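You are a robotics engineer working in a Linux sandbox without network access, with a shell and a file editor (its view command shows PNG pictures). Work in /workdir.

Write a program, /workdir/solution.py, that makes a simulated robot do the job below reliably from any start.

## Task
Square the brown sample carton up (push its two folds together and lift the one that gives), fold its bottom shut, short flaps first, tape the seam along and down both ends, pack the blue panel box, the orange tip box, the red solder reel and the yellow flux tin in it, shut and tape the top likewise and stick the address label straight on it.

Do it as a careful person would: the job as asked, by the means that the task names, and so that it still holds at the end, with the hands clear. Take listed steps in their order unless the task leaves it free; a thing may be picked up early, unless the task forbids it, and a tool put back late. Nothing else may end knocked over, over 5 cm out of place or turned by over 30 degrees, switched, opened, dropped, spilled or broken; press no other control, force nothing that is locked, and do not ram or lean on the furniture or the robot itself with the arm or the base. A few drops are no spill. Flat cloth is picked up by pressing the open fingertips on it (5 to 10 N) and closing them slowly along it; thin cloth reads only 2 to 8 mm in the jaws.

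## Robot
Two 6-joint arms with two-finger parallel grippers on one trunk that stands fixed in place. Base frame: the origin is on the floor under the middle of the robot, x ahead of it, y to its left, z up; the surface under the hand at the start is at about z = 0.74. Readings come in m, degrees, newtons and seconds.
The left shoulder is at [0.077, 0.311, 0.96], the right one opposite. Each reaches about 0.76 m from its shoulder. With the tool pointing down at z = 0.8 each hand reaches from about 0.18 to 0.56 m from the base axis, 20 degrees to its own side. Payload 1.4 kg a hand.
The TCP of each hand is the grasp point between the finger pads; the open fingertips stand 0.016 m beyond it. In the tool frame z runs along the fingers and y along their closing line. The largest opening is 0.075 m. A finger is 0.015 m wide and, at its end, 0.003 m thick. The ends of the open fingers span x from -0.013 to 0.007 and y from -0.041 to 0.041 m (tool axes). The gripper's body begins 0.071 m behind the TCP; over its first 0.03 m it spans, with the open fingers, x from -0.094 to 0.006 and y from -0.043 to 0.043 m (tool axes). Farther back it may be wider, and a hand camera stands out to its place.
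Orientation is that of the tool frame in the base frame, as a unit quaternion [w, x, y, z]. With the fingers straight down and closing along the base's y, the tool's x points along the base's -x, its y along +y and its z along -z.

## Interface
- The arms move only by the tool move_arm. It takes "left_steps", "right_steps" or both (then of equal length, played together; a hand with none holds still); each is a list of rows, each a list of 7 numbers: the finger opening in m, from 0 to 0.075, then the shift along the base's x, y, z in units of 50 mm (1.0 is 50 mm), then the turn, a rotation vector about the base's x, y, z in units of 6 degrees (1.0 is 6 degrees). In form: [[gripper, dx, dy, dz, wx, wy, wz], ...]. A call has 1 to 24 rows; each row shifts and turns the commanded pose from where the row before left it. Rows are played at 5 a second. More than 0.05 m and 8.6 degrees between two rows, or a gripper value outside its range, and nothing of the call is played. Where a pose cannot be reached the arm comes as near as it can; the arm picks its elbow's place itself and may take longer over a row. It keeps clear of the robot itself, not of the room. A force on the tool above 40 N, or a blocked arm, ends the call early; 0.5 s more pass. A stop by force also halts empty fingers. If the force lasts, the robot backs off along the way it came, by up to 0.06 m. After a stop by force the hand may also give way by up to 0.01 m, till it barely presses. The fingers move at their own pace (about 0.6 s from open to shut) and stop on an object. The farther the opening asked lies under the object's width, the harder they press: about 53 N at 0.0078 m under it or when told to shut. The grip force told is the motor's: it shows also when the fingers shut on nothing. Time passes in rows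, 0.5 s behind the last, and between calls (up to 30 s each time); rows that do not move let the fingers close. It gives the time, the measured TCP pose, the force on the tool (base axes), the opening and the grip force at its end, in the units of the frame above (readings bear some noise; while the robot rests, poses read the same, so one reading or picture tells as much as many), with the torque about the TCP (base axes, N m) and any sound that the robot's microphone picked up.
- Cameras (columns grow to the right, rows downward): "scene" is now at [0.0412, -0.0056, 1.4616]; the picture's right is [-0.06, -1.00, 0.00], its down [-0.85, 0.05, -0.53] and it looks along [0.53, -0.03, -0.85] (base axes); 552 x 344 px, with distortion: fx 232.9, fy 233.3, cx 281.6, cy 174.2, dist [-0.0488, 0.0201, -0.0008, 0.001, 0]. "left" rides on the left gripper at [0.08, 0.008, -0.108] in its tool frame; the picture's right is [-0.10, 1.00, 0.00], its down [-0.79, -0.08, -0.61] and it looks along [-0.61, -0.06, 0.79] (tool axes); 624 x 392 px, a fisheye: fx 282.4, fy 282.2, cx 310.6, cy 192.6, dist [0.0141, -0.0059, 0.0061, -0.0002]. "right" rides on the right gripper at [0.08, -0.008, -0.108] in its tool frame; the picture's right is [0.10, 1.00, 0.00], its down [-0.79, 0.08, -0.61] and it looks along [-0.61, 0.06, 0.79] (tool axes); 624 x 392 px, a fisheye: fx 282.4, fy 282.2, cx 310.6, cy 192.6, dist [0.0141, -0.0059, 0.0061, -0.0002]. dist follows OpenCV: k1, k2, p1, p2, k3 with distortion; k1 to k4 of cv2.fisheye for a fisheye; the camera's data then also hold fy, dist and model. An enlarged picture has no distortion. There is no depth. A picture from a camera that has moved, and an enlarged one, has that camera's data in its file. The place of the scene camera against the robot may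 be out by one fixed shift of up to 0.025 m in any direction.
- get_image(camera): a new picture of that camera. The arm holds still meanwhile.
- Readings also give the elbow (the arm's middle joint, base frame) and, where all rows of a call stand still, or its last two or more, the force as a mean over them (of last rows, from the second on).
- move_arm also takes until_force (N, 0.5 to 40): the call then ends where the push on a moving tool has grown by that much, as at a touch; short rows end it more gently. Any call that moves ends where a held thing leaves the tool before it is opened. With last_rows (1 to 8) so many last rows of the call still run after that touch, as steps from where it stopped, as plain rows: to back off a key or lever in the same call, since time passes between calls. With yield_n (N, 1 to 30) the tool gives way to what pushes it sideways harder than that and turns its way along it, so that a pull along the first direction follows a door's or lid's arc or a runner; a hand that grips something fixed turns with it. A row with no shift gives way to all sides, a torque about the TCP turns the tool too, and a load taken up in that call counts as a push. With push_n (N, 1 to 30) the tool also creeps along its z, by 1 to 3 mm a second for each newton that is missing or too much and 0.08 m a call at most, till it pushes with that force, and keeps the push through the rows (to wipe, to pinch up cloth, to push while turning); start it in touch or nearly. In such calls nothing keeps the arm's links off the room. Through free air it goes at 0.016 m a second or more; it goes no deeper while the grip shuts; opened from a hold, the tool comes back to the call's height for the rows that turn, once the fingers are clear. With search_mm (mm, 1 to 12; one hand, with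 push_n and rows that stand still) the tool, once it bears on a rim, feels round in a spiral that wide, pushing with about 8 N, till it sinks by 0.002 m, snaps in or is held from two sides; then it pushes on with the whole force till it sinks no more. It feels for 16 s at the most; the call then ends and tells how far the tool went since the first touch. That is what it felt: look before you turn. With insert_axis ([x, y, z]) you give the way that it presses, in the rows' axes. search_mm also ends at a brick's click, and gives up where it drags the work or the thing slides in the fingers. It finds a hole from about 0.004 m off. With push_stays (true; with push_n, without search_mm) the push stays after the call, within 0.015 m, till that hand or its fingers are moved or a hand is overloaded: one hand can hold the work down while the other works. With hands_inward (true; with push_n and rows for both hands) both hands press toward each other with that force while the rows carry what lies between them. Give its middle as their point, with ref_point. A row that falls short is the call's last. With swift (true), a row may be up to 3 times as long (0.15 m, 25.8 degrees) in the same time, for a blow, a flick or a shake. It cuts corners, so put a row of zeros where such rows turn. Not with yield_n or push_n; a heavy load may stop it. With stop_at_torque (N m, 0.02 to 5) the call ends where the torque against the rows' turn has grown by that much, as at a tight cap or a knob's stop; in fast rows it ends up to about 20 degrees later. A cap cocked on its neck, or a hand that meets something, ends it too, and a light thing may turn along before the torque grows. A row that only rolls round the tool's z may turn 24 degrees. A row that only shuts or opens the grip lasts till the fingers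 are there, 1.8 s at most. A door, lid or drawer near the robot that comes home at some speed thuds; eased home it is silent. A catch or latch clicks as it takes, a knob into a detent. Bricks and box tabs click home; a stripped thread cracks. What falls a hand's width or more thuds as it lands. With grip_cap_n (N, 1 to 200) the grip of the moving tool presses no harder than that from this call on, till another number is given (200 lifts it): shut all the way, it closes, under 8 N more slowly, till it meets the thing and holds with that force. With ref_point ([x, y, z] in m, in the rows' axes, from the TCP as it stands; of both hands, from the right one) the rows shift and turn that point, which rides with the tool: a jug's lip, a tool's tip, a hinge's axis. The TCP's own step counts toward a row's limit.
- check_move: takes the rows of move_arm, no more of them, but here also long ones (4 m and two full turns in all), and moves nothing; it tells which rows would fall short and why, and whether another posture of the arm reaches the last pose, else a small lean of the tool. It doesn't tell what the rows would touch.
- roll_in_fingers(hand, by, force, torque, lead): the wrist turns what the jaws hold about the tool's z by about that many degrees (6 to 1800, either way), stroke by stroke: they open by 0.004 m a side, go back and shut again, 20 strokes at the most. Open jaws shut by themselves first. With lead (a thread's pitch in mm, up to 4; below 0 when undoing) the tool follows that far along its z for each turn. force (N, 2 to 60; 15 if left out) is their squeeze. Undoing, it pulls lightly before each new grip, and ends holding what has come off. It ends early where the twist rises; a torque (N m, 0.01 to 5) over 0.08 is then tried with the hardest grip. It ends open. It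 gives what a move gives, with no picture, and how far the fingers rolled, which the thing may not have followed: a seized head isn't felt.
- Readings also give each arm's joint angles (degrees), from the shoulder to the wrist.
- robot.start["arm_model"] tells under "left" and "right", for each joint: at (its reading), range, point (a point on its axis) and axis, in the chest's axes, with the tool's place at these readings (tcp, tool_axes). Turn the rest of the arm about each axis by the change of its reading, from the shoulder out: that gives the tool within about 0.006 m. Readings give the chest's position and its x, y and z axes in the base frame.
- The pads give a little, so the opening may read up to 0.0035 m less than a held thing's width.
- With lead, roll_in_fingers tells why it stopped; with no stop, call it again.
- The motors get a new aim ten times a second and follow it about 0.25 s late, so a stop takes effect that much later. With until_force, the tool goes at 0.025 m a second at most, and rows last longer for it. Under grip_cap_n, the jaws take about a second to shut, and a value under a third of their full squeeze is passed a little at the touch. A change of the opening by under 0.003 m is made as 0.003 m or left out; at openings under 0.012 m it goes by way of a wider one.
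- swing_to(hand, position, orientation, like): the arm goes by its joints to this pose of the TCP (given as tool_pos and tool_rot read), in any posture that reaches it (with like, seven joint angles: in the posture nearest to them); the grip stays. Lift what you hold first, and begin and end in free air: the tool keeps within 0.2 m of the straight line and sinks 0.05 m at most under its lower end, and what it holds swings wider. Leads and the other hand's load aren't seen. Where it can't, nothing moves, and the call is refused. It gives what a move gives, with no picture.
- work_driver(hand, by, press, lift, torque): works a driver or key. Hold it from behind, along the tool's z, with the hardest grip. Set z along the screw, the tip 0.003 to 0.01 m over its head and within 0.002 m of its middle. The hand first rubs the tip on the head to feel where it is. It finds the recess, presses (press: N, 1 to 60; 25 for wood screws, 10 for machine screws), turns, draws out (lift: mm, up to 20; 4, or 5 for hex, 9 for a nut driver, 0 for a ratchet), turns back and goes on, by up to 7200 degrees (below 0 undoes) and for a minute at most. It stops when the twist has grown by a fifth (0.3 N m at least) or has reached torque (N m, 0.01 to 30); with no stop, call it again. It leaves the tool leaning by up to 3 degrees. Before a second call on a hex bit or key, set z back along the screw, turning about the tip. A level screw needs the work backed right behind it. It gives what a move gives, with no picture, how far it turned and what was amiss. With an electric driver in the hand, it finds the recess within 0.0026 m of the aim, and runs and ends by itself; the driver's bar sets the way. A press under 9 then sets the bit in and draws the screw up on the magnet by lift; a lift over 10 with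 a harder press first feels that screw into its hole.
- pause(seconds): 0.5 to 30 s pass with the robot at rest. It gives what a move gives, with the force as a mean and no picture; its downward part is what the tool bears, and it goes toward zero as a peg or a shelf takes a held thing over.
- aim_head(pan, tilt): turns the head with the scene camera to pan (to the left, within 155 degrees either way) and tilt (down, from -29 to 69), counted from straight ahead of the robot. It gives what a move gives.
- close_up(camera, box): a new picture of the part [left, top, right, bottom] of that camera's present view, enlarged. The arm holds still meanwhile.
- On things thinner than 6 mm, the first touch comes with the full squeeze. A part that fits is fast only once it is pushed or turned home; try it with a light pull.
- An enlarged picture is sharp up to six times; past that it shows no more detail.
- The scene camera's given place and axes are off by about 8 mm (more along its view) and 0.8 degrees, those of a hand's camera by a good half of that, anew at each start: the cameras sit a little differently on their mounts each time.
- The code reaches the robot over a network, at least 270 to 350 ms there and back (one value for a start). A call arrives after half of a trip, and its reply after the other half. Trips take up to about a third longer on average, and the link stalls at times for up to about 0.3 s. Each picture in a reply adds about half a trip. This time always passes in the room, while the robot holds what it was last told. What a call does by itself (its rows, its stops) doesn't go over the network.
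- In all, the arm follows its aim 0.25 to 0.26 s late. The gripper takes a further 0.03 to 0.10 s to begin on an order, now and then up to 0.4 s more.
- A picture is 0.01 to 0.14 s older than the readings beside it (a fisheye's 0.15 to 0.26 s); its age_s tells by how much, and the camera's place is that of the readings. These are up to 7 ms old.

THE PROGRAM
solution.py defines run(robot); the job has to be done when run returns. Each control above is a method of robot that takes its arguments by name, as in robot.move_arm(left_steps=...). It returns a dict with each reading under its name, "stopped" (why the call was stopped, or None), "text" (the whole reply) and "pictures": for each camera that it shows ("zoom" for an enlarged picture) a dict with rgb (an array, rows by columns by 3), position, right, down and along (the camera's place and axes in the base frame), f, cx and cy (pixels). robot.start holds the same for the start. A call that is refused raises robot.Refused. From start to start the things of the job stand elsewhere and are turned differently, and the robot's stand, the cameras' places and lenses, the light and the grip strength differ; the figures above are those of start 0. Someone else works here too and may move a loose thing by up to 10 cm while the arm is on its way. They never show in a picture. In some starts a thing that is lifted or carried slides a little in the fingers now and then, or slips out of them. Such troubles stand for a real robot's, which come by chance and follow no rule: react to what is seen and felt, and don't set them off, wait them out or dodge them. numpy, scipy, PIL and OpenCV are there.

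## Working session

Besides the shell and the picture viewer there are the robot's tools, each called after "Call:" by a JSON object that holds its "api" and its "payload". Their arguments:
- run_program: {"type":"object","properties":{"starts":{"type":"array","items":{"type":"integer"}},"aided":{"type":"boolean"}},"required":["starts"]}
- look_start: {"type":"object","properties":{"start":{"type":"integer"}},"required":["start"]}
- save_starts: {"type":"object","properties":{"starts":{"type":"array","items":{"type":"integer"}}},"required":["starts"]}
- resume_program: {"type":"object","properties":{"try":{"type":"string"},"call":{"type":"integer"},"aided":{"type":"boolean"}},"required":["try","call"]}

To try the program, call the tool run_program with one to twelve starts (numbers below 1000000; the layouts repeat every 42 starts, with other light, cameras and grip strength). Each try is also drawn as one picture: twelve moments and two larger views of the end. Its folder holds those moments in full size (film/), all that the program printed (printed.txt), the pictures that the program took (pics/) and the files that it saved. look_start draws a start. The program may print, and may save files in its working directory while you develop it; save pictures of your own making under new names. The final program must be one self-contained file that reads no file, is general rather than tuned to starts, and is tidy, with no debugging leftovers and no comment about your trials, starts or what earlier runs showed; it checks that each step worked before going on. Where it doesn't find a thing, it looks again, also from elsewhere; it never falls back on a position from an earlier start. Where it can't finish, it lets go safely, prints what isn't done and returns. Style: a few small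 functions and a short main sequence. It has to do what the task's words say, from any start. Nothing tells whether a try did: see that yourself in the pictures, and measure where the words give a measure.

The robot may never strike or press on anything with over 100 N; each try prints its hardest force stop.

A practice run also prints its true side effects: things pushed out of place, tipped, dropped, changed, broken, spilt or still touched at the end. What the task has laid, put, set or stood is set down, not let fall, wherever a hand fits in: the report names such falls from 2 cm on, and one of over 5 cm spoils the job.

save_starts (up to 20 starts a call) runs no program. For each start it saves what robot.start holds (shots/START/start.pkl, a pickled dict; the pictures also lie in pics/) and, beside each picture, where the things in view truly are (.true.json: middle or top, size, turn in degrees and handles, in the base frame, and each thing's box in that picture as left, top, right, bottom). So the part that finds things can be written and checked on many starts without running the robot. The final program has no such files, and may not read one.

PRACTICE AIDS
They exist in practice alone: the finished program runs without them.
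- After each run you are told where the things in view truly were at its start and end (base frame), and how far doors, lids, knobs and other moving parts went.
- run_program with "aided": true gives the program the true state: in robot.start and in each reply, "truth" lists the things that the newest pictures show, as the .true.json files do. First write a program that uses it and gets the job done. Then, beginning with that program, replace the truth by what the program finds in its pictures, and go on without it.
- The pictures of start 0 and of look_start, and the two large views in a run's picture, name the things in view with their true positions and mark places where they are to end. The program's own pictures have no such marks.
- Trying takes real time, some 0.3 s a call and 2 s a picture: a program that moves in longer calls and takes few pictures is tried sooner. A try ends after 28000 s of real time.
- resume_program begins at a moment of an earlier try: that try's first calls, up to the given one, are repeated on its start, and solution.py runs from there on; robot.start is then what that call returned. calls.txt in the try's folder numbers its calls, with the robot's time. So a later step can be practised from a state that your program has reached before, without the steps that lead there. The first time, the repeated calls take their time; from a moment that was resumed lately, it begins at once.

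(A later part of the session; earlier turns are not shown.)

```bash
cd /workdir; cat src/a_geom.py src/b_arms.py
```

```text
"""Squares up, tapes, packs and labels the sample carton with two arms.

Lengths are in metres and angles in degrees, in the robot's base frame.
"""
from contextlib import suppress
from itertools import product
from typing import NamedTuple

import cv2
import numpy as np
from scipy.optimize import least_squares
from scipy.stats import theilslopes


# ---------------------------------------------------------------- geometry

X, Y, Z = np.eye(3)
NONE = np.zeros(3)
SIDE = {'left': 1, 'right': -1}
OTHER = {'left': 'right', 'right': 'left'}
TABLE = .74


class Trouble(Exception):
    """A step could not be done."""


def vec(*values):
    return np.array(values, float)


def norm(v):
    return float(np.linalg.norm(v))


def unit(v):
    return v / norm(v)


def sin(angle):
    return np.sin(np.radians(angle))


def cos(angle):
    return np.cos(np.radians(angle))


def wrap(angle, period=360):
    return (angle + period / 2) % period - period / 2


def heading(angle):
    return vec(cos(angle), sin(angle), 0)


def angle_of(x, y):
    return np.degrees(np.arctan2(y, x))


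def rot(axis, angle):
    return cv2.Rodrigues(unit(axis) * np.radians(angle))[0]


def rotvec(matrix):
    return cv2.Rodrigues(np.ascontiguousarray(matrix))[0].ravel()


def from_quaternion(q):
    return cv2.Rodrigues(2 * np.arctan2(norm(q[1:]), q[0]) * unit(vec(*q[1:]) + 1e-12))[0]


def to_quaternion(matrix):
    turn = rotvec(matrix) + 1e-12
    return [float(np.cos(norm(turn) / 2)), *map(float, unit(turn) * np.sin(norm(turn) / 2))]


def frame(z, x):
    """Axes with this z, and an x as near to the given one as can be."""
    z = unit(z)
    x = unit(x - z * (x @ z))
    return np.column_stack([x, np.cross(z, x), z])


def leaning(x, tilt=0, toward=None, lean=0):
    """A tool that points down, its camera on side x; the tip is tilted away from x, and leant toward a side."""
    axes = rot(np.cross(Z, x), tilt) @ frame(-Z, x)
    return axes if toward is None else rot(np.cross(toward, Z), lean) @ axes


class Box(NamedTuple):
    middle: np.ndarray
    half: np.ndarray
    axes: np.ndarray = np.eye(3)

    def corners(self):
        signs = np.array([[i, j, k] for i in (-1, 1) for j in (-1, 1) for k in (-1, 1)])
        return self.middle + (signs * self.half) @ self.axes.T

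    def gap(self, balls):
        """Distance from the box of each ball (x, y, z, radius); below 0 where they overlap."""
        out = np.abs((balls[..., :3] - self.middle) @ self.axes) - self.half
        return np.linalg.norm(np.maximum(out, 0), axis=-1) + np.minimum(out.max(-1), 0) - balls[..., 3]


def beads(a, b, radius, count):
    return np.c_[np.linspace(a, b, count), np.broadcast_to(radius, count)]


def placed(balls, origin, axes):
    centres = np.einsum('...ij,nj->...ni', axes, balls[:, :3]) + origin[..., None, :]
    return np.concatenate([centres, np.broadcast_to(balls[:, 3:], (*centres.shape[:-1], 1))], -1)


# ---------------------------------------------------------------- the arms' build

LOW = vec(-148, -88, 16, -88, 2, -118)
HIGH = vec(173, 118, 175, 88, 178, 118)
STIFFNESS = vec(80, 80, 80, 10, 10, 10)         # N m per radian
FRICTION = vec(1, 1, 1, .15, .15, .15)          # N m
TIP = vec(0, 0, .016)                           # the fingertips, in the tool's frame
TRUNK = [Box(vec(0, 0, .8), vec(.155, .43, .105)), Box(vec(0, 0, 1.25), vec(.05, .05, .35))]


class Aim(NamedTuple):
    """Where a point that rides with the tool is to be, the force that it is to press with, and the drag to expect."""
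    point: np.ndarray
    axes: np.ndarray
    grip: float = 0.
    at: np.ndarray = TIP
    push: np.ndarray = NONE
    drag: np.ndarray = NONE

    @property
    def tcp(self):
        return self.point - self.axes @ self.at

    def moved(self, shift):
        return self._replace(point=self.point + shift)

    def pressing(self, push, drag=NONE):
        return self._replace(push=push, drag=drag)

    def opened(self, grip):
        return self._replace(grip=grip)


class Hold(NamedTuple):
    """The TCP and the tool's axes in the frame of a gripped thing."""
    tcp: np.ndarray
    axes: np.ndarray

    def aim(self, point, axes, at, grip=0.):
        """Puts the thing's own point `at` on the point, with the thing turned to these axes."""
        return Aim(point, axes @ self.axes, grip, (at - self.tcp) @ self.axes)

    def load(self, balls):
        return placed(balls, -self.tcp @ self.axes, self.axes.T)


def touching(point, axes, toward):
    """Shut fingertips with that corner on the point which is foremost in this direction."""
    return Aim(point, axes, 0., TIP + vec(.007, .003, 0) * np.clip(3 * toward @ axes, -1, 1))


def outward(hand, point):
    """The level direction from the hand's shoulder to the point."""
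    return unit((point - vec(.06, .3 * SIDE[hand], 0)) * vec(1, 1, 0))


def spin(axis, angles):
    """Rotations about the axis with this index, for an array of angles."""
    i, j = (axis + 1) % 3, (axis + 2) % 3
    out = np.zeros((*np.shape(angles), 3, 3))
    out[..., axis, axis] = 1
    out[..., i, i] = out[..., j, j] = cos(angles)
    out[..., j, i] = sin(angles)
    out[..., i, j] = -out[..., j, i]
    return out


def forward(hand, q):
    """TCP, tool axes, and the points that outline the links, at joint angles q."""
    s = SIDE[hand]
    axes = spin(2, -s * q[..., 0])
    shoulder = vec(.06, .3 * s, .96) + .02 * axes[..., 0]
    axes = axes @ spin(1, q[..., 1])
    elbow = shoulder + .264 * axes[..., 2]
    fore = axes @ spin(1, q[..., 2] - 90)
    pitch = elbow + fore @ vec(.245, 0, .06)
    axes = fore @ spin(1, q[..., 3])
    wrist = pitch + .074 * axes[..., 0]
    outline = shoulder, elbow, elbow + .05 * fore[..., 2], pitch, wrist, wrist + .04 * axes[..., 2]
    axes = axes @ spin(2, s * (q[..., 4] - 90)) @ spin(0, -s * q[..., 5])
    return wrist + axes @ vec(.1663, 0, -.044), axes @ np.array([Z, Y, -X]), outline


def inverse(hand, tcp, axes):
    """Joint angles for poses, whether in their range or not; the arm is stretched where it is too far."""
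    s = SIDE[hand]
    wrist = tcp - axes @ vec(.044, 0, .1663) - vec(.06, .3 * s, .96)
    yaw = angle_of(wrist[..., 0], wrist[..., 1])
    axes = spin(2, -yaw) @ axes
    side = np.degrees(np.arcsin(np.clip(axes[..., 1, 2], -1, 1)))
    pitch = wrap(angle_of(axes[..., 0, 2], -axes[..., 2, 2]) - 90) + 90
    rest = spin(2, -side) @ spin(1, -pitch) @ axes
    roll = angle_of(rest[..., 1, 1], rest[..., 2, 1])
    out, up = np.hypot(wrist[..., 0], wrist[..., 1]) - .02 - .074 * cos(pitch), wrist[..., 2] + .074 * sin(pitch)
    reach = np.hypot(out, up)
    bend = np.arccos(np.clip((.264 ** 2 + reach ** 2 - .245 ** 2 - .06 ** 2) / (.528 * reach), -1, 1))
    upper = angle_of(up, out) - np.degrees(bend)
    lower = angle_of(out - .264 * sin(upper), .264 * cos(upper) - up) + angle_of(.245, .06)
    return np.stack([-s * yaw, upper, wrap(lower - upper) + 90, wrap(pitch - lower), 90 + s * side, -s * roll], -1)


def joints(hand, aim):
    return inverse(hand, aim.tcp, aim.axes)


def jacobian(hand, q, at):
    tcp, axes, _ = forward(hand, q + np.vstack([np.zeros(6), .01 * np.eye(6)]))
    points = tcp + axes @ at
    turns = (axes[1:] @ axes[0].T)[:, (2, 0, 1), (1, 2, 0)]
    return np.c_[points[1:] - points[0], turns].T / np.radians(.01)


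def hand_balls(width):
    """The gripper and its camera as balls, in the tool's frame."""
    parts = [beads((-.044, 0, -.11), (-.044, 0, -.166), .04, 3), beads((0, 0, -.135), (.07, 0, -.128), .01, 4),
             vec(.091, 0, -.122, .02)]
    thick = np.linspace(.003, .013, 7)
    for s in (1, -1):
        y = s * width / 2
        parts += [beads((.004, y + s * .002, .013), (-.005, y + s * .013, -.06), thick, 7),
                  beads((-.005, y + s * .002, .013), (-.08, y + s * .013, -.06), thick, 7),
                  beads((-.012, s * .025, -.088), (-.076, s * .025, -.088), .02, 4)]
    return np.vstack(parts)


def arm_balls(hand, q, tool_balls):
    """An arm with the balls that ride on its tool, at joint angles q."""
    tcp, axes, (shoulder, elbow, crook, pitch, wrist, motor) = forward(hand, q)
    centres = np.concatenate([np.linspace(shoulder, elbow, 6, axis=-2)[..., 2:, :],
                              np.linspace(crook, pitch, 7, axis=-2), np.stack([wrist, motor], -2)], -2)
    links = np.concatenate([centres, np.full((*centres.shape[:-1], 1), .046)], -1)
    return np.concatenate([links, placed(tool_balls, tcp, axes)], -2)


def comfort(hand, aims, obstacles, load=None):
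    """For each aim, 1 where the arm has ample room there and in its joints, and about 0 where it has none."""
    q = inverse(hand, np.array([aim.tcp for aim in aims]), np.array([aim.axes for aim in aims]))
    tool = hand_balls(aims[0].grip)
    need = np.minimum(.2 * (TIP[2] - tool[:, 2]), .022)
    if load is not None:
        tool, need = np.vstack([tool, load]), np.r_[need, np.full(len(load), .012)]
    balls = arm_balls(hand, q, tool)
    need = np.r_[np.full(balls.shape[1] - len(need), .03), need]
    room = np.min([(box.gap(balls) + .004) / (need + .004) for box in obstacles + TRUNK], (0, 2))
    return np.minimum(np.minimum(room, 1), np.minimum(q - LOW, HIGH - q).min(-1) / 14)


def easiest(hand, way, obstacles, *ranges, load=None):
    """The style for which way(hand, *style), a list of aims, is most comfortable, and its score.

    A style has one value from each range, whose first values are preferred.
    """
    styles = list(product(*ranges))
    aims = [aim for style in styles for aim in way(hand, *style)]
    scores = comfort(hand, aims, obstacles, load).reshape(len(styles), -1).min(1)
    scores -= .03 * np.sum(list(product(*(range(len(values)) for values in ranges))), 1)
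    return styles[scores.argmax()], scores.max()


def either(way, obstacles, *ranges, hands=SIDE, load=None):
    """The easiest way of any one hand as stages ({hand: aim}), and its score."""
    best = {hand: easiest(hand, way, obstacles, *ranges, load=load) for hand in hands}
    hand = max(best, key=lambda hand: best[hand][1])
    return [{hand: aim} for aim in way(hand, *best[hand][0])], best[hand][1]


def together(way, obstacles, *ranges):
    """The easiest ways of both hands as stages ({hand: aim}), the worse score, and their styles."""
    styles, scores = zip(*(easiest(hand, way, obstacles, *ranges) for hand in SIDE))
    ways = [way(hand, *style) for hand, style in zip(SIDE, styles)]
    return [dict(zip(SIDE, aims)) for aims in zip(*ways)], min(scores), dict(zip(SIDE, styles))


# ---------------------------------------------------------------- moving the arms

MOST_LEAD = vec(7, 7, 7, 25, 25, 12)
MOST_LAG = .105                                         # farther behind its command, an arm counts as blocked


class Arms:
    """Moves the soft arms: by checked ways through free air, and with feedback where they touch."""

    def __init__(self, robot):
        self.robot = robot
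        self.reading = robot.start
        self.sent = {hand: (*self.pose(hand), min(.075, self.width(hand))) for hand in SIDE}
        self.lead = {hand: np.zeros(6) for hand in SIDE}       # how far the joints' commands run ahead
        self.aim = {}
        self.load = {}                                         # balls of what a hand holds
        self.unsure = set()                                    # hands whose commanded pose a stop has changed
        self.sounds = ''
        self.random = np.random.default_rng(0)

    def call(self, name, **arguments):
        reply = getattr(self.robot, name)(**arguments)
        if 't' in reply:
            self.reading = reply
            self.sounds += ''.join(line for line in reply['text'].split('\n') if line.startswith('heard'))
        return reply

    def pose(self, hand):
        return vec(*self.reading[hand + '_tool_pos']), from_quaternion(self.reading[hand + '_tool_rot'])

    def point(self, hand, at=TIP):
        tcp, axes = self.pose(hand)
        return tcp + axes @ at

    def width(self, hand):
        return self.reading[hand + '_gripper_width']

    def play(self, paths, step, **options):
        """Runs each hand through its list of (tcp, axes, opening); False if that was cut short."""
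        rows, poses = {hand: [] for hand in paths}, {hand: [] for hand in paths}
        last = {hand: self.sent[hand] for hand in paths}
        for stage in zip(*paths.values()):
            stage = dict(zip(paths, stage))
            moves = {hand: (to[0] - last[hand][0], rotvec(to[1] @ last[hand][1].T)) for hand, to in stage.items()}
            count = max(max(norm(shift), norm(turn) * .3) for shift, turn in moves.values()) // step + 1
            for hand, (shift, turn) in moves.items():
                tcp, axes, grip = last[hand]
                for part in np.arange(1, count + 1) / count:
                    opening = float(np.clip(grip + part * (stage[hand][2] - grip), 0, .075))
                    rows[hand].append([opening, *map(float, np.r_[shift / .05, np.degrees(turn) / 6] / count)])
                    poses[hand].append((tcp + part * shift, cv2.Rodrigues(part * turn)[0] @ axes, opening))
            last = stage
        for first in range(0, len(rows[hand]), 24):
            reply = self.call('move_arm', **{h + '_steps': rows[h][first:first + 24] for h in paths}, **options)
            stopped = reply['stopped'] or 'out of reach' in reply['text']
            for hand in paths:
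                end = poses[hand][:first + 24][-1]
                self.sent[hand] = (*self.pose(hand), end[2]) if stopped else end
            if stopped:
                self.unsure |= set(paths)
                return False
        return True

    def command(self, hand, aim):
        """The pose to ask for so that the hand comes to its aim and presses there."""
        q = joints(hand, aim)
        jac = jacobian(hand, q, aim.at)[:3]
        strain = jac.T @ (aim.push + aim.drag) / STIFFNESS
        strain = np.degrees(strain) / max(1, norm(jac @ strain) / MOST_LAG)
        return (*forward(hand, np.clip(q + self.lead[hand] + strain, LOW + .5, HIGH - .5))[:2], aim.grip)

    def glide(self, *stages, step=.015, **options):
        """Straight from one stage ({hand: aim}) to the next, without feedback."""
        self.aim.update(stages[-1])
        return self.play({hand: [self.command(hand, stage[hand]) for stage in stages] for hand in stages[0]},
                         step, **options)

    def correct(self, hand, aim, limit):
        """Adds to the lead what the hand lags behind its aim, except along its push. Returns that lag."""
        tcp, axes = self.pose(hand)
        lag = shift = aim.point - tcp - axes @ aim.at
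        jac = jacobian(hand, joints(hand, aim), aim.at)
        if aim.push.any():
            along = unit(aim.push)
            spring = along @ np.linalg.inv(jac[:3] / STIFFNESS @ jac[:3].T)
            shift = lag - along * (spring @ lag) / (spring @ along)
            lag = lag - along * (lag @ along)
        lead = self.lead[hand] + .8 * np.degrees(np.linalg.solve(jac, np.r_[shift, rotvec(aim.axes @ axes.T)]))
        force = np.linalg.lstsq(jac[:3].T / FRICTION[:, None], STIFFNESS * np.radians(lead) / FRICTION, rcond=None)[0]
        self.lead[hand] = lead / max(1, norm(force) / limit, *np.abs(lead) / MOST_LEAD)
        return norm(lag)

    def follow(self, *stages, within=.004, limit=14, tries=3, step=.012, most=1.):
        """From stage to stage with feedback, straining by `limit` newtons at most.

        False as soon as a hand is stopped, or stays farther than `most` from its aim.
        """
        for stage in stages:
            for _ in range(tries):
                if not self.glide(stage, step=step):
                    return False
                lag = max(self.correct(hand, aim, limit) for hand, aim in stage.items())
                if lag < within:
                    break
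            if lag > most:
                return False
        return True

    def feel(self, hand, aim):
        """Presses at the aim, and returns the shift along the push from there to where the hand comes to rest."""
        if not self.follow({hand: aim}, within=.003, limit=9, tries=1):
            raise Trouble('the %s arm was stopped' % hand)
        return unit(aim.push) * ((self.point(hand, aim.at) - aim.point) @ unit(aim.push))

    def shove(self, hand, aim, shift):
        """Pushes on from the aim, harder while nothing gives, till the hand has made this shift."""
        aim, along = aim.moved(self.feel(hand, aim)), unit(shift)
        push, gone = aim.push, 0.
        while gone < norm(shift) - .004 and norm(push) < 19:
            if not self.glide({hand: aim.moved((gone + .008) * along).pressing(push)}):
                break
            before, gone = gone, (self.point(hand, aim.at) - aim.point) @ along
            push = push + 1.5 * unit(push) * (gone - before < .004)

    def grip(self, hand, width, **options):
        self.aim[hand] = self.aim[hand].opened(width)
        self.play({hand: [(*self.sent[hand][:2], width)]}, 1, **options)

    def let_go(self, hand, width, back=.06):
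        """Eases off where the hand is, opens it, and draws it back along its fingers."""
        tcp, axes = self.pose(hand)
        self.lead[hand] = np.zeros(6)
        self.glide({hand: Aim(tcp, axes, self.aim[hand].grip, NONE)})
        self.grip(hand, width)
        self.glide({hand: self.aim[hand].moved(-back * axes[:, 2])})

    def withdraw(self, *hands, back=.09):
        """Eases off and draws the hands back along their fingers, all at once."""
        here = {hand: Aim(*self.pose(hand), self.aim[hand].grip, NONE) for hand in hands}
        self.lead.update({hand: np.zeros(6) for hand in hands})
        self.glide(here, {hand: aim.moved(-back * aim.axes[:, 2]) for hand, aim in here.items()})

    def stroke(self, *stages, step=.008):
        """Glides through the stages, and draws back if that is cut short."""
        done = self.glide(*stages, step=step)
        if not done:
            self.withdraw(*stages[0])
        return done

    def wait(self, seconds):
        self.call('pause', seconds=seconds)

    def tool_balls(self, hand, width):
        return np.vstack([hand_balls(width), *([self.load[hand]] if hand in self.load else [])])

    def apart(self, hand, q, width):
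        """The gap to the other arm, at each of the joint angles q."""
        other = OTHER[hand]
        balls = arm_balls(hand, q, self.tool_balls(hand, width))[..., None, :]
        still = arm_balls(other, inverse(other, *self.pose(other)), self.tool_balls(other, self.width(other)))
        return (np.linalg.norm(balls[..., :3] - still[:, :3], axis=-1) - balls[..., 3] - still[:, 3]).min((-1, -2))

    def clearance(self, hand, q, width, obstacles):
        """The least gap to the obstacles, the trunk and the other arm, at each of the joint angles q."""
        balls = arm_balls(hand, q, self.tool_balls(hand, width))
        return np.min([self.apart(hand, q, width), *(box.gap(balls).min(-1) for box in obstacles + TRUNK)], 0)

    def plan(self, hand, aim, obstacles):
        """A short way in joint angles that keeps off everything, or None."""
        start, goal = inverse(hand, *self.pose(hand)), joints(hand, aim)
        width = max(aim.grip, self.width(hand))
        ends = self.clearance(hand, np.array([start, goal]), width, obstacles) - .004

        def route(vias):
            nodes = [start, *vias, goal]
            return np.vstack([np.linspace(a, b, int(np.abs((b - a) * vec(1, 1, 1, .6, .6, .4)).max() / 2.5) + 2)[1:]
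                              for a, b in zip(nodes, nodes[1:])])

        def free(way, margin):
            run = np.linalg.norm(np.diff(forward(hand, way)[0], axis=0, prepend=self.pose(hand)[0][None]), axis=1).cumsum()
            need = np.minimum(margin, np.minimum(ends[0] + run / 6, ends[1] + (run[-1] - run) / 6))
            return all((self.clearance(hand, way[part], width, obstacles) > need[part]).all()
                       for part in (slice(2, None, 5), slice(None)))

        if free(route([]), .035):
            return route([])
        for margin, spread in ((.035, 12), (.03, 25), (.015, 15), (.015, 40)):
            tries = [np.clip(start + np.outer(np.sort(self.random.random(count)), goal - start)
                             + self.random.normal(0, spread, (count, 6)) - vec(0, spread / 2, 0, 0, 0, 0),
                             LOW + 5, HIGH - 5) for count in (1, 2) * 100]
            for way in sorted(map(route, tries), key=len):
                if free(way, margin):
                    return way
        return None

    def travel(self, hand, aim, obstacles):
        """Takes one hand through free air to its aim."""
        for _ in range(3):
            way = self.plan(hand, aim, obstacles)
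            if way is None:
                raise Trouble('no free way for the %s arm' % hand)
            self.lead[hand], self.aim[hand] = np.zeros(6), aim
            tcps, axes, _ = forward(hand, np.clip(way[::-2][::-1], LOW + .5, HIGH - .5))
            if self.play({hand: [(*pose, aim.grip) for pose in zip(tcps, axes)]}, .04):
                return self.settle(hand)
        raise Trouble('the %s arm was stopped on its way' % hand)

    def settle(self, hand):
        """After a stop, tells the robot afresh which pose is commanded."""
        if hand in self.unsure:
            tcp, axes, _ = self.sent[hand]
            try:
                self.call('swing_to', hand=hand, position=list(map(float, tcp)), orientation=to_quaternion(axes),
                          like=self.reading[hand + '_joint angles'])
                self.unsure.discard(hand)
            except self.robot.Refused:
                pass
```

```bash
cd /workdir; cat src/i_gun.py src/j_tape.py src/m_main.py
```

```text
# ---------------------------------------------------------------- handling the tape gun

ROLLER, HUB, BALANCE, GUN_WEIGHT = vec(.141, -.05, .029), vec(.037, .0075, .058), vec(.015, 0, .026), 4 * Z
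GUN_BALLS = np.vstack([beads((-.14, -.017, .029), (-.02, -.017, .029), .018, 6),
                       beads((.09, -.03, .029), ROLLER, .026, 2),
                       np.c_[vec(.037, .0075, .029) + .028 * spin(2, np.arange(0, 360, 60))[..., 0], np.full(6, .031)]])
TO_MOVE = [Hold(vec(x, -.017, .029), frame(vec(sin(slant), 0, -cos(slant)), -X))
           for x, slant in ((-.06, 18), (-.068, 8), (-.076, 0), (-.088, -10))]
TO_TAPE = Hold(vec(-.05, -.017, .025), frame(vec(sin(10), 0, -cos(10)), X))     # the wrist half a turn round


def over_gun(hold, spot, height, grip=0.):
    return hold.aim(spot.at(*BALANCE) + height * Z, spot.axes, BALANCE, grip)


def holds_gun(bench):
    return .016 < bench.arms.width('right') < .03


def gun_seen(bench, spot, hold):
    """The spot, shifted to where the right hand's camera sees the handle and, if it rides over it, the hub's edge."""
    view = bench.from_hand('right')
    (x, y, _), (on_hub, aside, _) = (((np.vstack([spot.at(), *view.blobs('red', TABLE + z)]) - spot.at()) @ spot.axes).T
                                     for z in (.04, .055))
    handle = y[(abs(x + .06) < .025) & (abs(y + .017) < .045)] + .017
    shift = np.median(handle) if len(handle) > 100 else 0
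    hub = on_hub[(abs(on_hub) < .07) & (abs(aside - shift - .014) < .008)] - .003
    return spot.shifted(np.percentile(hub, 1) if hold is TO_TAPE and len(hub) > 100 else 0, shift)


def find_fallen_gun(bench):
    """Looks for the gun in every way that it can lie."""
    def sightings():
        for patch in bench.wide().blobs('red', TABLE + .04, bench.hiding(GUN))[:3]:
            view = bench.close(np.median(patch, 0), .25)
            guesses = [Spot(*np.median(patch, 0)[:2], yaw).shifted(ahead) for yaw in range(0, 360, 15) for ahead in (-.037, .09)]
            guesses = [guess for guess in guesses if guess.x > bench.near and guess.y > bench.right]
            for roll in (0, 90, -90, 180):
                kind = bench.kinds[GUN] = Gun(roll)
                if spot := guesses and bench.match(GUN, view, guesses):
                    yield view.cover, kind, spot

    for _ in range(2):
        bench.park()
        if best := max(sightings(), default=None):
            _, bench.kinds[GUN], bench.spots[GUN] = best
            return
    raise Trouble('the tape gun is lost')


def take_gun(bench, hold):
    """Lifts the gun by its handle."""
    def over(spot, *heights):
        return [{'right': over_gun(hold, spot, height, .066)} for height in heights]

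    arms = bench.arms
    for _ in range(4):
        arms.follow(*bench.approach(GUN, lambda spot: over(spot, .09, .05)), within=.003, limit=8)
        seen = gun_seen(bench, bench.spots[GUN], hold)
        arms.follow(*over(seen, .045, 0), within=.004, limit=8, tries=2)
        arms.grip('right', 0)
        arms.wait(.5)
        if holds_gun(bench):
            del bench.spots[GUN]
            arms.load['right'] = hold.load(GUN_BALLS)
            arms.glide(*({'right': over_gun(hold, seen, up).pressing(NONE, GUN_WEIGHT)} for up in (.01, .09)), step=.01)
            return
        arms.let_go('right', .06)
    raise Trouble('the tape gun cannot be gripped')


def put_gun(bench, hold, spot):
    """Lays the gun down, or looks for it if it has slipped out on the way."""
    arms = bench.arms
    above, near = ({'right': over_gun(hold, spot, up).pressing(NONE, GUN_WEIGHT)} for up in (.1, .025))
    if holds_gun(bench):
        bench.go(above)
    if held := holds_gun(bench) and arms.follow(near):
        arms.glide({'right': over_gun(hold, spot, -.002)}, step=.005)
    arms.let_go('right', .06, .08)
    del arms.load['right']
    if held:
        bench.spots[GUN] = spot
        with suppress(Trouble):
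            return bench.find(GUN)
    find_fallen_gun(bench)


def gun_rest(bench):
    """A free spot off to the right, where the gun lies so that the hand can take it either way round."""
    def room(spot):
        balls = placed(GUN_BALLS, spot.at(), spot.axes)
        free = min(box.gap(balls).min() for box in bench.furniture[1:] + bench.things(GUN) + TRUNK)
        on_table = min(balls[4:, 0].min() - bench.near, balls[4:, 1].min() - bench.right) - .03
        aside = (np.linalg.norm((balls[:, :2] - (.42, 0)) * (.7, 1), axis=1) - balls[:, 3]).min()
        return min(free / .035, 1) + min(on_table / .02, 0) + 4 * min(aside, .34)

    def ease(spot):
        aims = [over_gun(hold, spot, up, .06) for hold in (TO_MOVE[1], TO_TAPE) for up in (0, .1)]
        return comfort('right', aims, bench.obstacles(GUN)).min()

    spots = [Spot(x, y, angle_of(x - .06, y + .3) + turn) for x in np.arange(.22, .56, .02)
             for y in np.arange(-.6, -.15, .025) for turn in (70, 85, 100, -70, -85, -100)]
    return max(sorted(spots, key=room)[-600:], key=lambda spot: room(spot) + 2 * min(ease(spot), .6))


def easiest_hold(bench, *spots):
    """The hold that suits the gun best at all these spots, and its score."""
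    holds = [*TO_MOVE, TO_TAPE]
    scores = [comfort('right', [over_gun(hold, spot, up, .06) for spot in spots for up in (0, .09)],
                      bench.obstacles(GUN)).min().clip(max=.7) for hold in holds]
    return holds[np.argmax(scores)], max(scores)


def topple_gun(bench):
    """A fingertip tips the gun from its edge onto its side."""
    def plan(spot):
        def way(hand, lean, turn):
            out, toward = outward(hand, spot.at()), -axes[:, 2]
            aim = touching(origin + axes @ HUB + .04 * Z, leaning(spin(2, turn) @ -out, 0, out, lean), toward)
            return [aim.moved(on * toward + up * Z) for on, up in ((-.025, .06), (-.025, 0), (.055, 0), (.055, .06))]
        origin, axes = bench.kinds[GUN].pose(spot)
        return either(way, bench.obstacles(GUN), (15, 30, 42, 54), (0, 45, -45))[0]

    near, *stages = bench.approach(GUN, plan)
    bench.arms.follow(near)
    bench.arms.stroke(*stages)
    find_fallen_gun(bench)


def flip_gun(bench):
    """Lets the upturned gun swing down from a light grip on its handle's end, and lays it down the right way up."""
    def arc(spot, side, camera, angles, grip=0.):
        axes = spot.axes @ frame(vec(sin(18), 0, -cos(18)), camera * X)
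        return [Aim(spot.at(.14 - .27 * cos(angle), .017 * side, .029 + .3 * sin(angle)), axes, grip, NONE) for angle in angles]

    arms, spot = bench.arms, bench.spots.pop(GUN)
    (camera,), _ = easiest('right', lambda _, camera: arc(spot, 1, camera, (0, 90)), bench.obstacles(), (-1, 1))
    above, *down = ({'right': aim} for aim in arc(spot, 1, camera, (20, 10, 0), .066))
    bench.go(above)
    arms.follow(*down, limit=8)
    arms.grip('right', 0, grip_cap_n=8)
    arms.wait(1.5)
    arms.glide(*({'right': aim} for aim in arc(spot, 1, camera, range(0, 91, 15))))
    arms.load['right'] = beads((0, 0, .04), (0, 0, .22), .06, 4)
    above, *down = ({'right': aim} for aim in arc(bench.gun_rest, -1, -camera, range(90, -1, -10)))
    bench.go(above)
    arms.glide(*down, step=.008)
    arms.let_go('right', .06)
    arms.grip('right', .06, grip_cap_n=200)
    del arms.load['right']
    find_fallen_gun(bench)


def move_gun(bench, goal):
    """Brings the gun to the goal, on its proper side, from wherever it lies."""
    for enough in np.linspace(.4, 0, 10):
        spot, roll = bench.spots[GUN], bench.kinds[GUN].roll
        if roll == 0 and spot.apart(goal._replace(yaw=spot.yaw + wrap(goal.yaw - spot.yaw))) < .04:
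            return
        if abs(roll) == 90:
            topple_gun(bench)
        elif easiest_hold(bench, spot)[1] < enough:
            by_trunk = spot.at(-.09)[0] < .33 and spot.y < -.2
            drag(bench, GUN, HUB * (1, cos(roll), 1), .045 * X if by_trunk else .08 * unit(vec(.4, -.33, TABLE) - spot.at()), 12)
        elif roll:
            flip_gun(bench)
        else:
            end = goal if easiest_hold(bench, spot, goal)[1] > 0 else bench.gun_rest
            hold = easiest_hold(bench, spot, end)[0]
            take_gun(bench, hold)
            put_gun(bench, hold, end)
    raise Trouble('the tape gun does not come to its place')


# ---------------------------------------------------------------- taping

def on_top(bench, spot, x=0., y=0., z=0.):
    return spot.at(x, y, bench.kinds[CARTON].rim + .0035 + z)


def holding_shut(bench, spot):
    """The left fingers, astride the seam toward its left end, close both long flaps and hold them down."""
    def way(hand, tilt):
        def aim(angle):
            width = min(.075, 2 * (.0765 - .056 * sin(angle) + .003 * cos(angle)))
            return Aim(on_top(bench, spot, -.075, 0, .056 * cos(angle)), leaning(-spot.axes[:, 0], tilt), width, TIP + .006 * X)
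        return [aim(45).moved(.06 * Z), aim(45).moved(.01 * Z),
                *(aim(angle).pressing(NONE, -5 * Z) for angle in (55, 65, 75, 85)), aim(90).pressing(-12 * Z)]
    return either(way, bench.obstacles(CARTON), (42, 34, 26), hands=['left'])[0]


def rolling(bench, spot, x, z, push=NONE):
    """The gun upright, its roller at this place over the seam."""
    axes = spot.axes @ np.column_stack([-Z, X, -Y])
    return TO_TAPE.aim(on_top(bench, spot, x, 0, z), axes, ROLLER).pressing(spot.axes @ push, GUN_WEIGHT)


def roller_error(bench):
    """The level shift from where the scene camera sees the held gun's roller to where the arm reads it."""
    arms = bench.arms
    roller, axes = arms.point('right', arms.aim['right'].at), arms.pose('right')[1] @ TO_TAPE.axes.T
    view, parts = bench.close(roller + .04 * Z, .12), Gun().looks(Spot(0, 0, 0))

    def looks(values):
        turned = rot(roller - view.origin, values[2]) @ axes
        return [(colours, [roller - vec(*values[:2], 0) + (solid - TABLE * Z - ROLLER) @ turned.T for solid in solids])
                for colours, solids in parts]

    guesses = list(product(np.linspace(-.03, .03, 5), np.linspace(-.03, .03, 5), [0]))
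    values = view.fit(looks, guesses, np.array([(.002, 0, 0), (0, .002, 0), (0, 0, 1), (0, .002, 1), (0, .002, -1)]))
    if norm(values[:2]) > .045:
        raise Trouble('the tape gun has shifted in the hand')
    return vec(*values[:2], 0)


def roll_tape(bench, spot):
    """Rolls tape up the right end wall and along the seam to past its middle."""
    arms, error = bench.arms, np.zeros(3)

    def roll(x, z, push=NONE):
        if not holds_gun(bench):
            raise Trouble('the tape gun slipped out')
        aim = rolling(bench, spot, x, z, push).moved(error)
        if push.any():
            felt = arms.feel('right', aim)
            error[:] += felt
            if felt[2] < -.014:
                raise Trouble('the roller slid off the carton')
        elif not arms.follow({'right': aim}, within=.003, limit=9, tries=4):
            raise Trouble('the tape gun was stopped')

    roll(.175, -.015)
    error += roller_error(bench)
    for press in (6, 8, 9):
        roll(.15, -.055)
        arms.sounds = ''
        for part in (.3, .6):
            roll(.126, -.055, -part * press * X)
        for z in (-.055, -.055, -.045, -.035, -.025, -.015, -.008):
            roll(.126, z, -press * X)
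        roll(.126, -.008, -X)
        if 'rip' in arms.sounds:
            break
    else:
        raise Trouble('the tape does not stick')
    roll(.128, .022)
    roll(.095, .022)
    for press in (2, 4):
        roll(.095, .0125, -press * Z)
    for x in np.linspace(.095, .012, 6):
        roll(x, .0125, -6 * Z)
    with suppress(Trouble):                             # the left hand may be in the way
        for x in (-.005, -.022):
            roll(x, .0125, -6 * Z)


def lay_strip(bench):
    """One strip of tape while the left hand holds the flaps shut; whether the gun rolled all the way."""
    arms, rolled = bench.arms, False
    bring(bench, -40)
    bench.park('left')
    take_gun(bench, TO_TAPE)
    try:
        bench.approach(CARTON, lambda spot: [{'right': rolling(bench, spot, .18, .03)}])
        if not holds_gun(bench):
            raise Trouble('the tape gun slipped out')
        arms.follow(*bench.approach(CARTON, lambda spot: holding_shut(bench, spot)), limit=12, tries=2)
        bench.spots[CARTON] = bench.spots[CARTON]._replace(bend=90)
        if bench.find(CARTON).bend < 75:
            arms.grip('left', .075)
            raise Trouble('the long flaps do not close')
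        roll_tape(bench, bench.spots[CARTON])
        rolled = True
    except Trouble as trouble:
        print('Taping once more, as %s.' % trouble)
    here = arms.aim['right']._replace(point=arms.point('right', arms.aim['right'].at), push=NONE)
    arms.lead['right'] = np.zeros(6)
    arms.glide(*({'right': here.moved(up * Z + .007 * bench.spots[CARTON].axes[:, 0])} for up in (.04, .135)))   # parts the tape
    arms.withdraw('left')
    put_gun(bench, TO_TAPE, bench.gun_rest)
    move_gun(bench, bench.gun_rest)
    bench.park()
    bench.find(CARTON)
    return rolled


def taped(bench):
    """Whether the seam differs in hue from the card beside it, all along its +x half."""
    spot = bench.spots[CARTON]
    view = bench.close_on(CARTON, spot)
    for x in np.linspace(0, .1, 6):
        card, *tape = (view.hue_at([on_top(bench, spot, x, y) for y in places]) for places in ((-.05, .05), [-.011], [.011]))
        if min(norm(hue - card) for hue in tape) < .1:
            return False
    return True


def tape_seam(bench):
    """Two strips, each from an end wall to past the middle."""
    for turn in (0, -180):
        bench.spots[CARTON] = bench.spots[CARTON].shifted(turn=turn)
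        for _ in range(4):
            if lay_strip(bench) and taped(bench):
                break
            if bench.spots[CARTON].bend < 75:
                fold_long(bench)
        else:
            raise Trouble('the seam is not taped')


# ---------------------------------------------------------------- the job

def make_room(bench):
    bench.gun_home, bench.gun_rest = bench.spots[GUN], gun_rest(bench)
    move_gun(bench, bench.gun_rest)
    bench.park()
    clear_behind(bench)
    bench.find(CARTON)


def return_gun(bench):
    """Lays the gun as near to where it was as the hand gets, and drags it the rest of the way."""
    goals = [bench.gun_home._replace(x=bench.gun_home.x + out) for out in np.arange(0, .1, .01)]
    move_gun(bench, next((goal for goal in goals if easiest_hold(bench, goal)[1] > .25), goals[-1]))
    for _ in range(3):
        if norm(shift := bench.gun_home.at() - bench.spots[GUN].at()) > .025:
            drag(bench, GUN, HUB, shift, 12)
    bench.park()


STEPS = [('make room', make_room), ('square the carton up', square_up), ('stand it bottom up', stand_up),
         ('fold the short bottom flaps', fold_short), ('fold the long bottom flaps', fold_long),
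         ('tape the bottom', tape_seam), ('turn the carton over', turn_over), ('pack it', pack),
         ('fold the short top flaps', fold_short), ('fold the long top flaps', fold_long),
         ('tape the top', tape_seam), ('stick the label on', stick_label), ('put the tape gun back', return_gun)]


def give_up(bench):
    """Sets down what the hands hold, and takes them clear."""
    arms = bench.arms
    for hand in SIDE:
        with suppress(Trouble, arms.robot.Refused):
            if arms.load.pop(hand, None) is not None:
                arms.glide({hand: Aim(*arms.pose(hand), 0., NONE).moved(-.25 * Z)}, until_force=8)
            arms.let_go(hand, .06)
    with suppress(Trouble, arms.robot.Refused):
        bench.park()


def run(robot):
    bench = Bench(Arms(robot))
    steps = [('calibrate the camera', Bench.calibrate), ('find all things', Bench.survey), *STEPS]
    for number, (_, step) in enumerate(steps):
        try:
            step(bench)
        except (Trouble, robot.Refused) as trouble:
            give_up(bench)
            print('Stopped because %s. Not done: %s.' % (trouble, ', '.join(what for what, _ in steps[number:])))
            return
    print('The carton is packed, taped and labelled.')
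```

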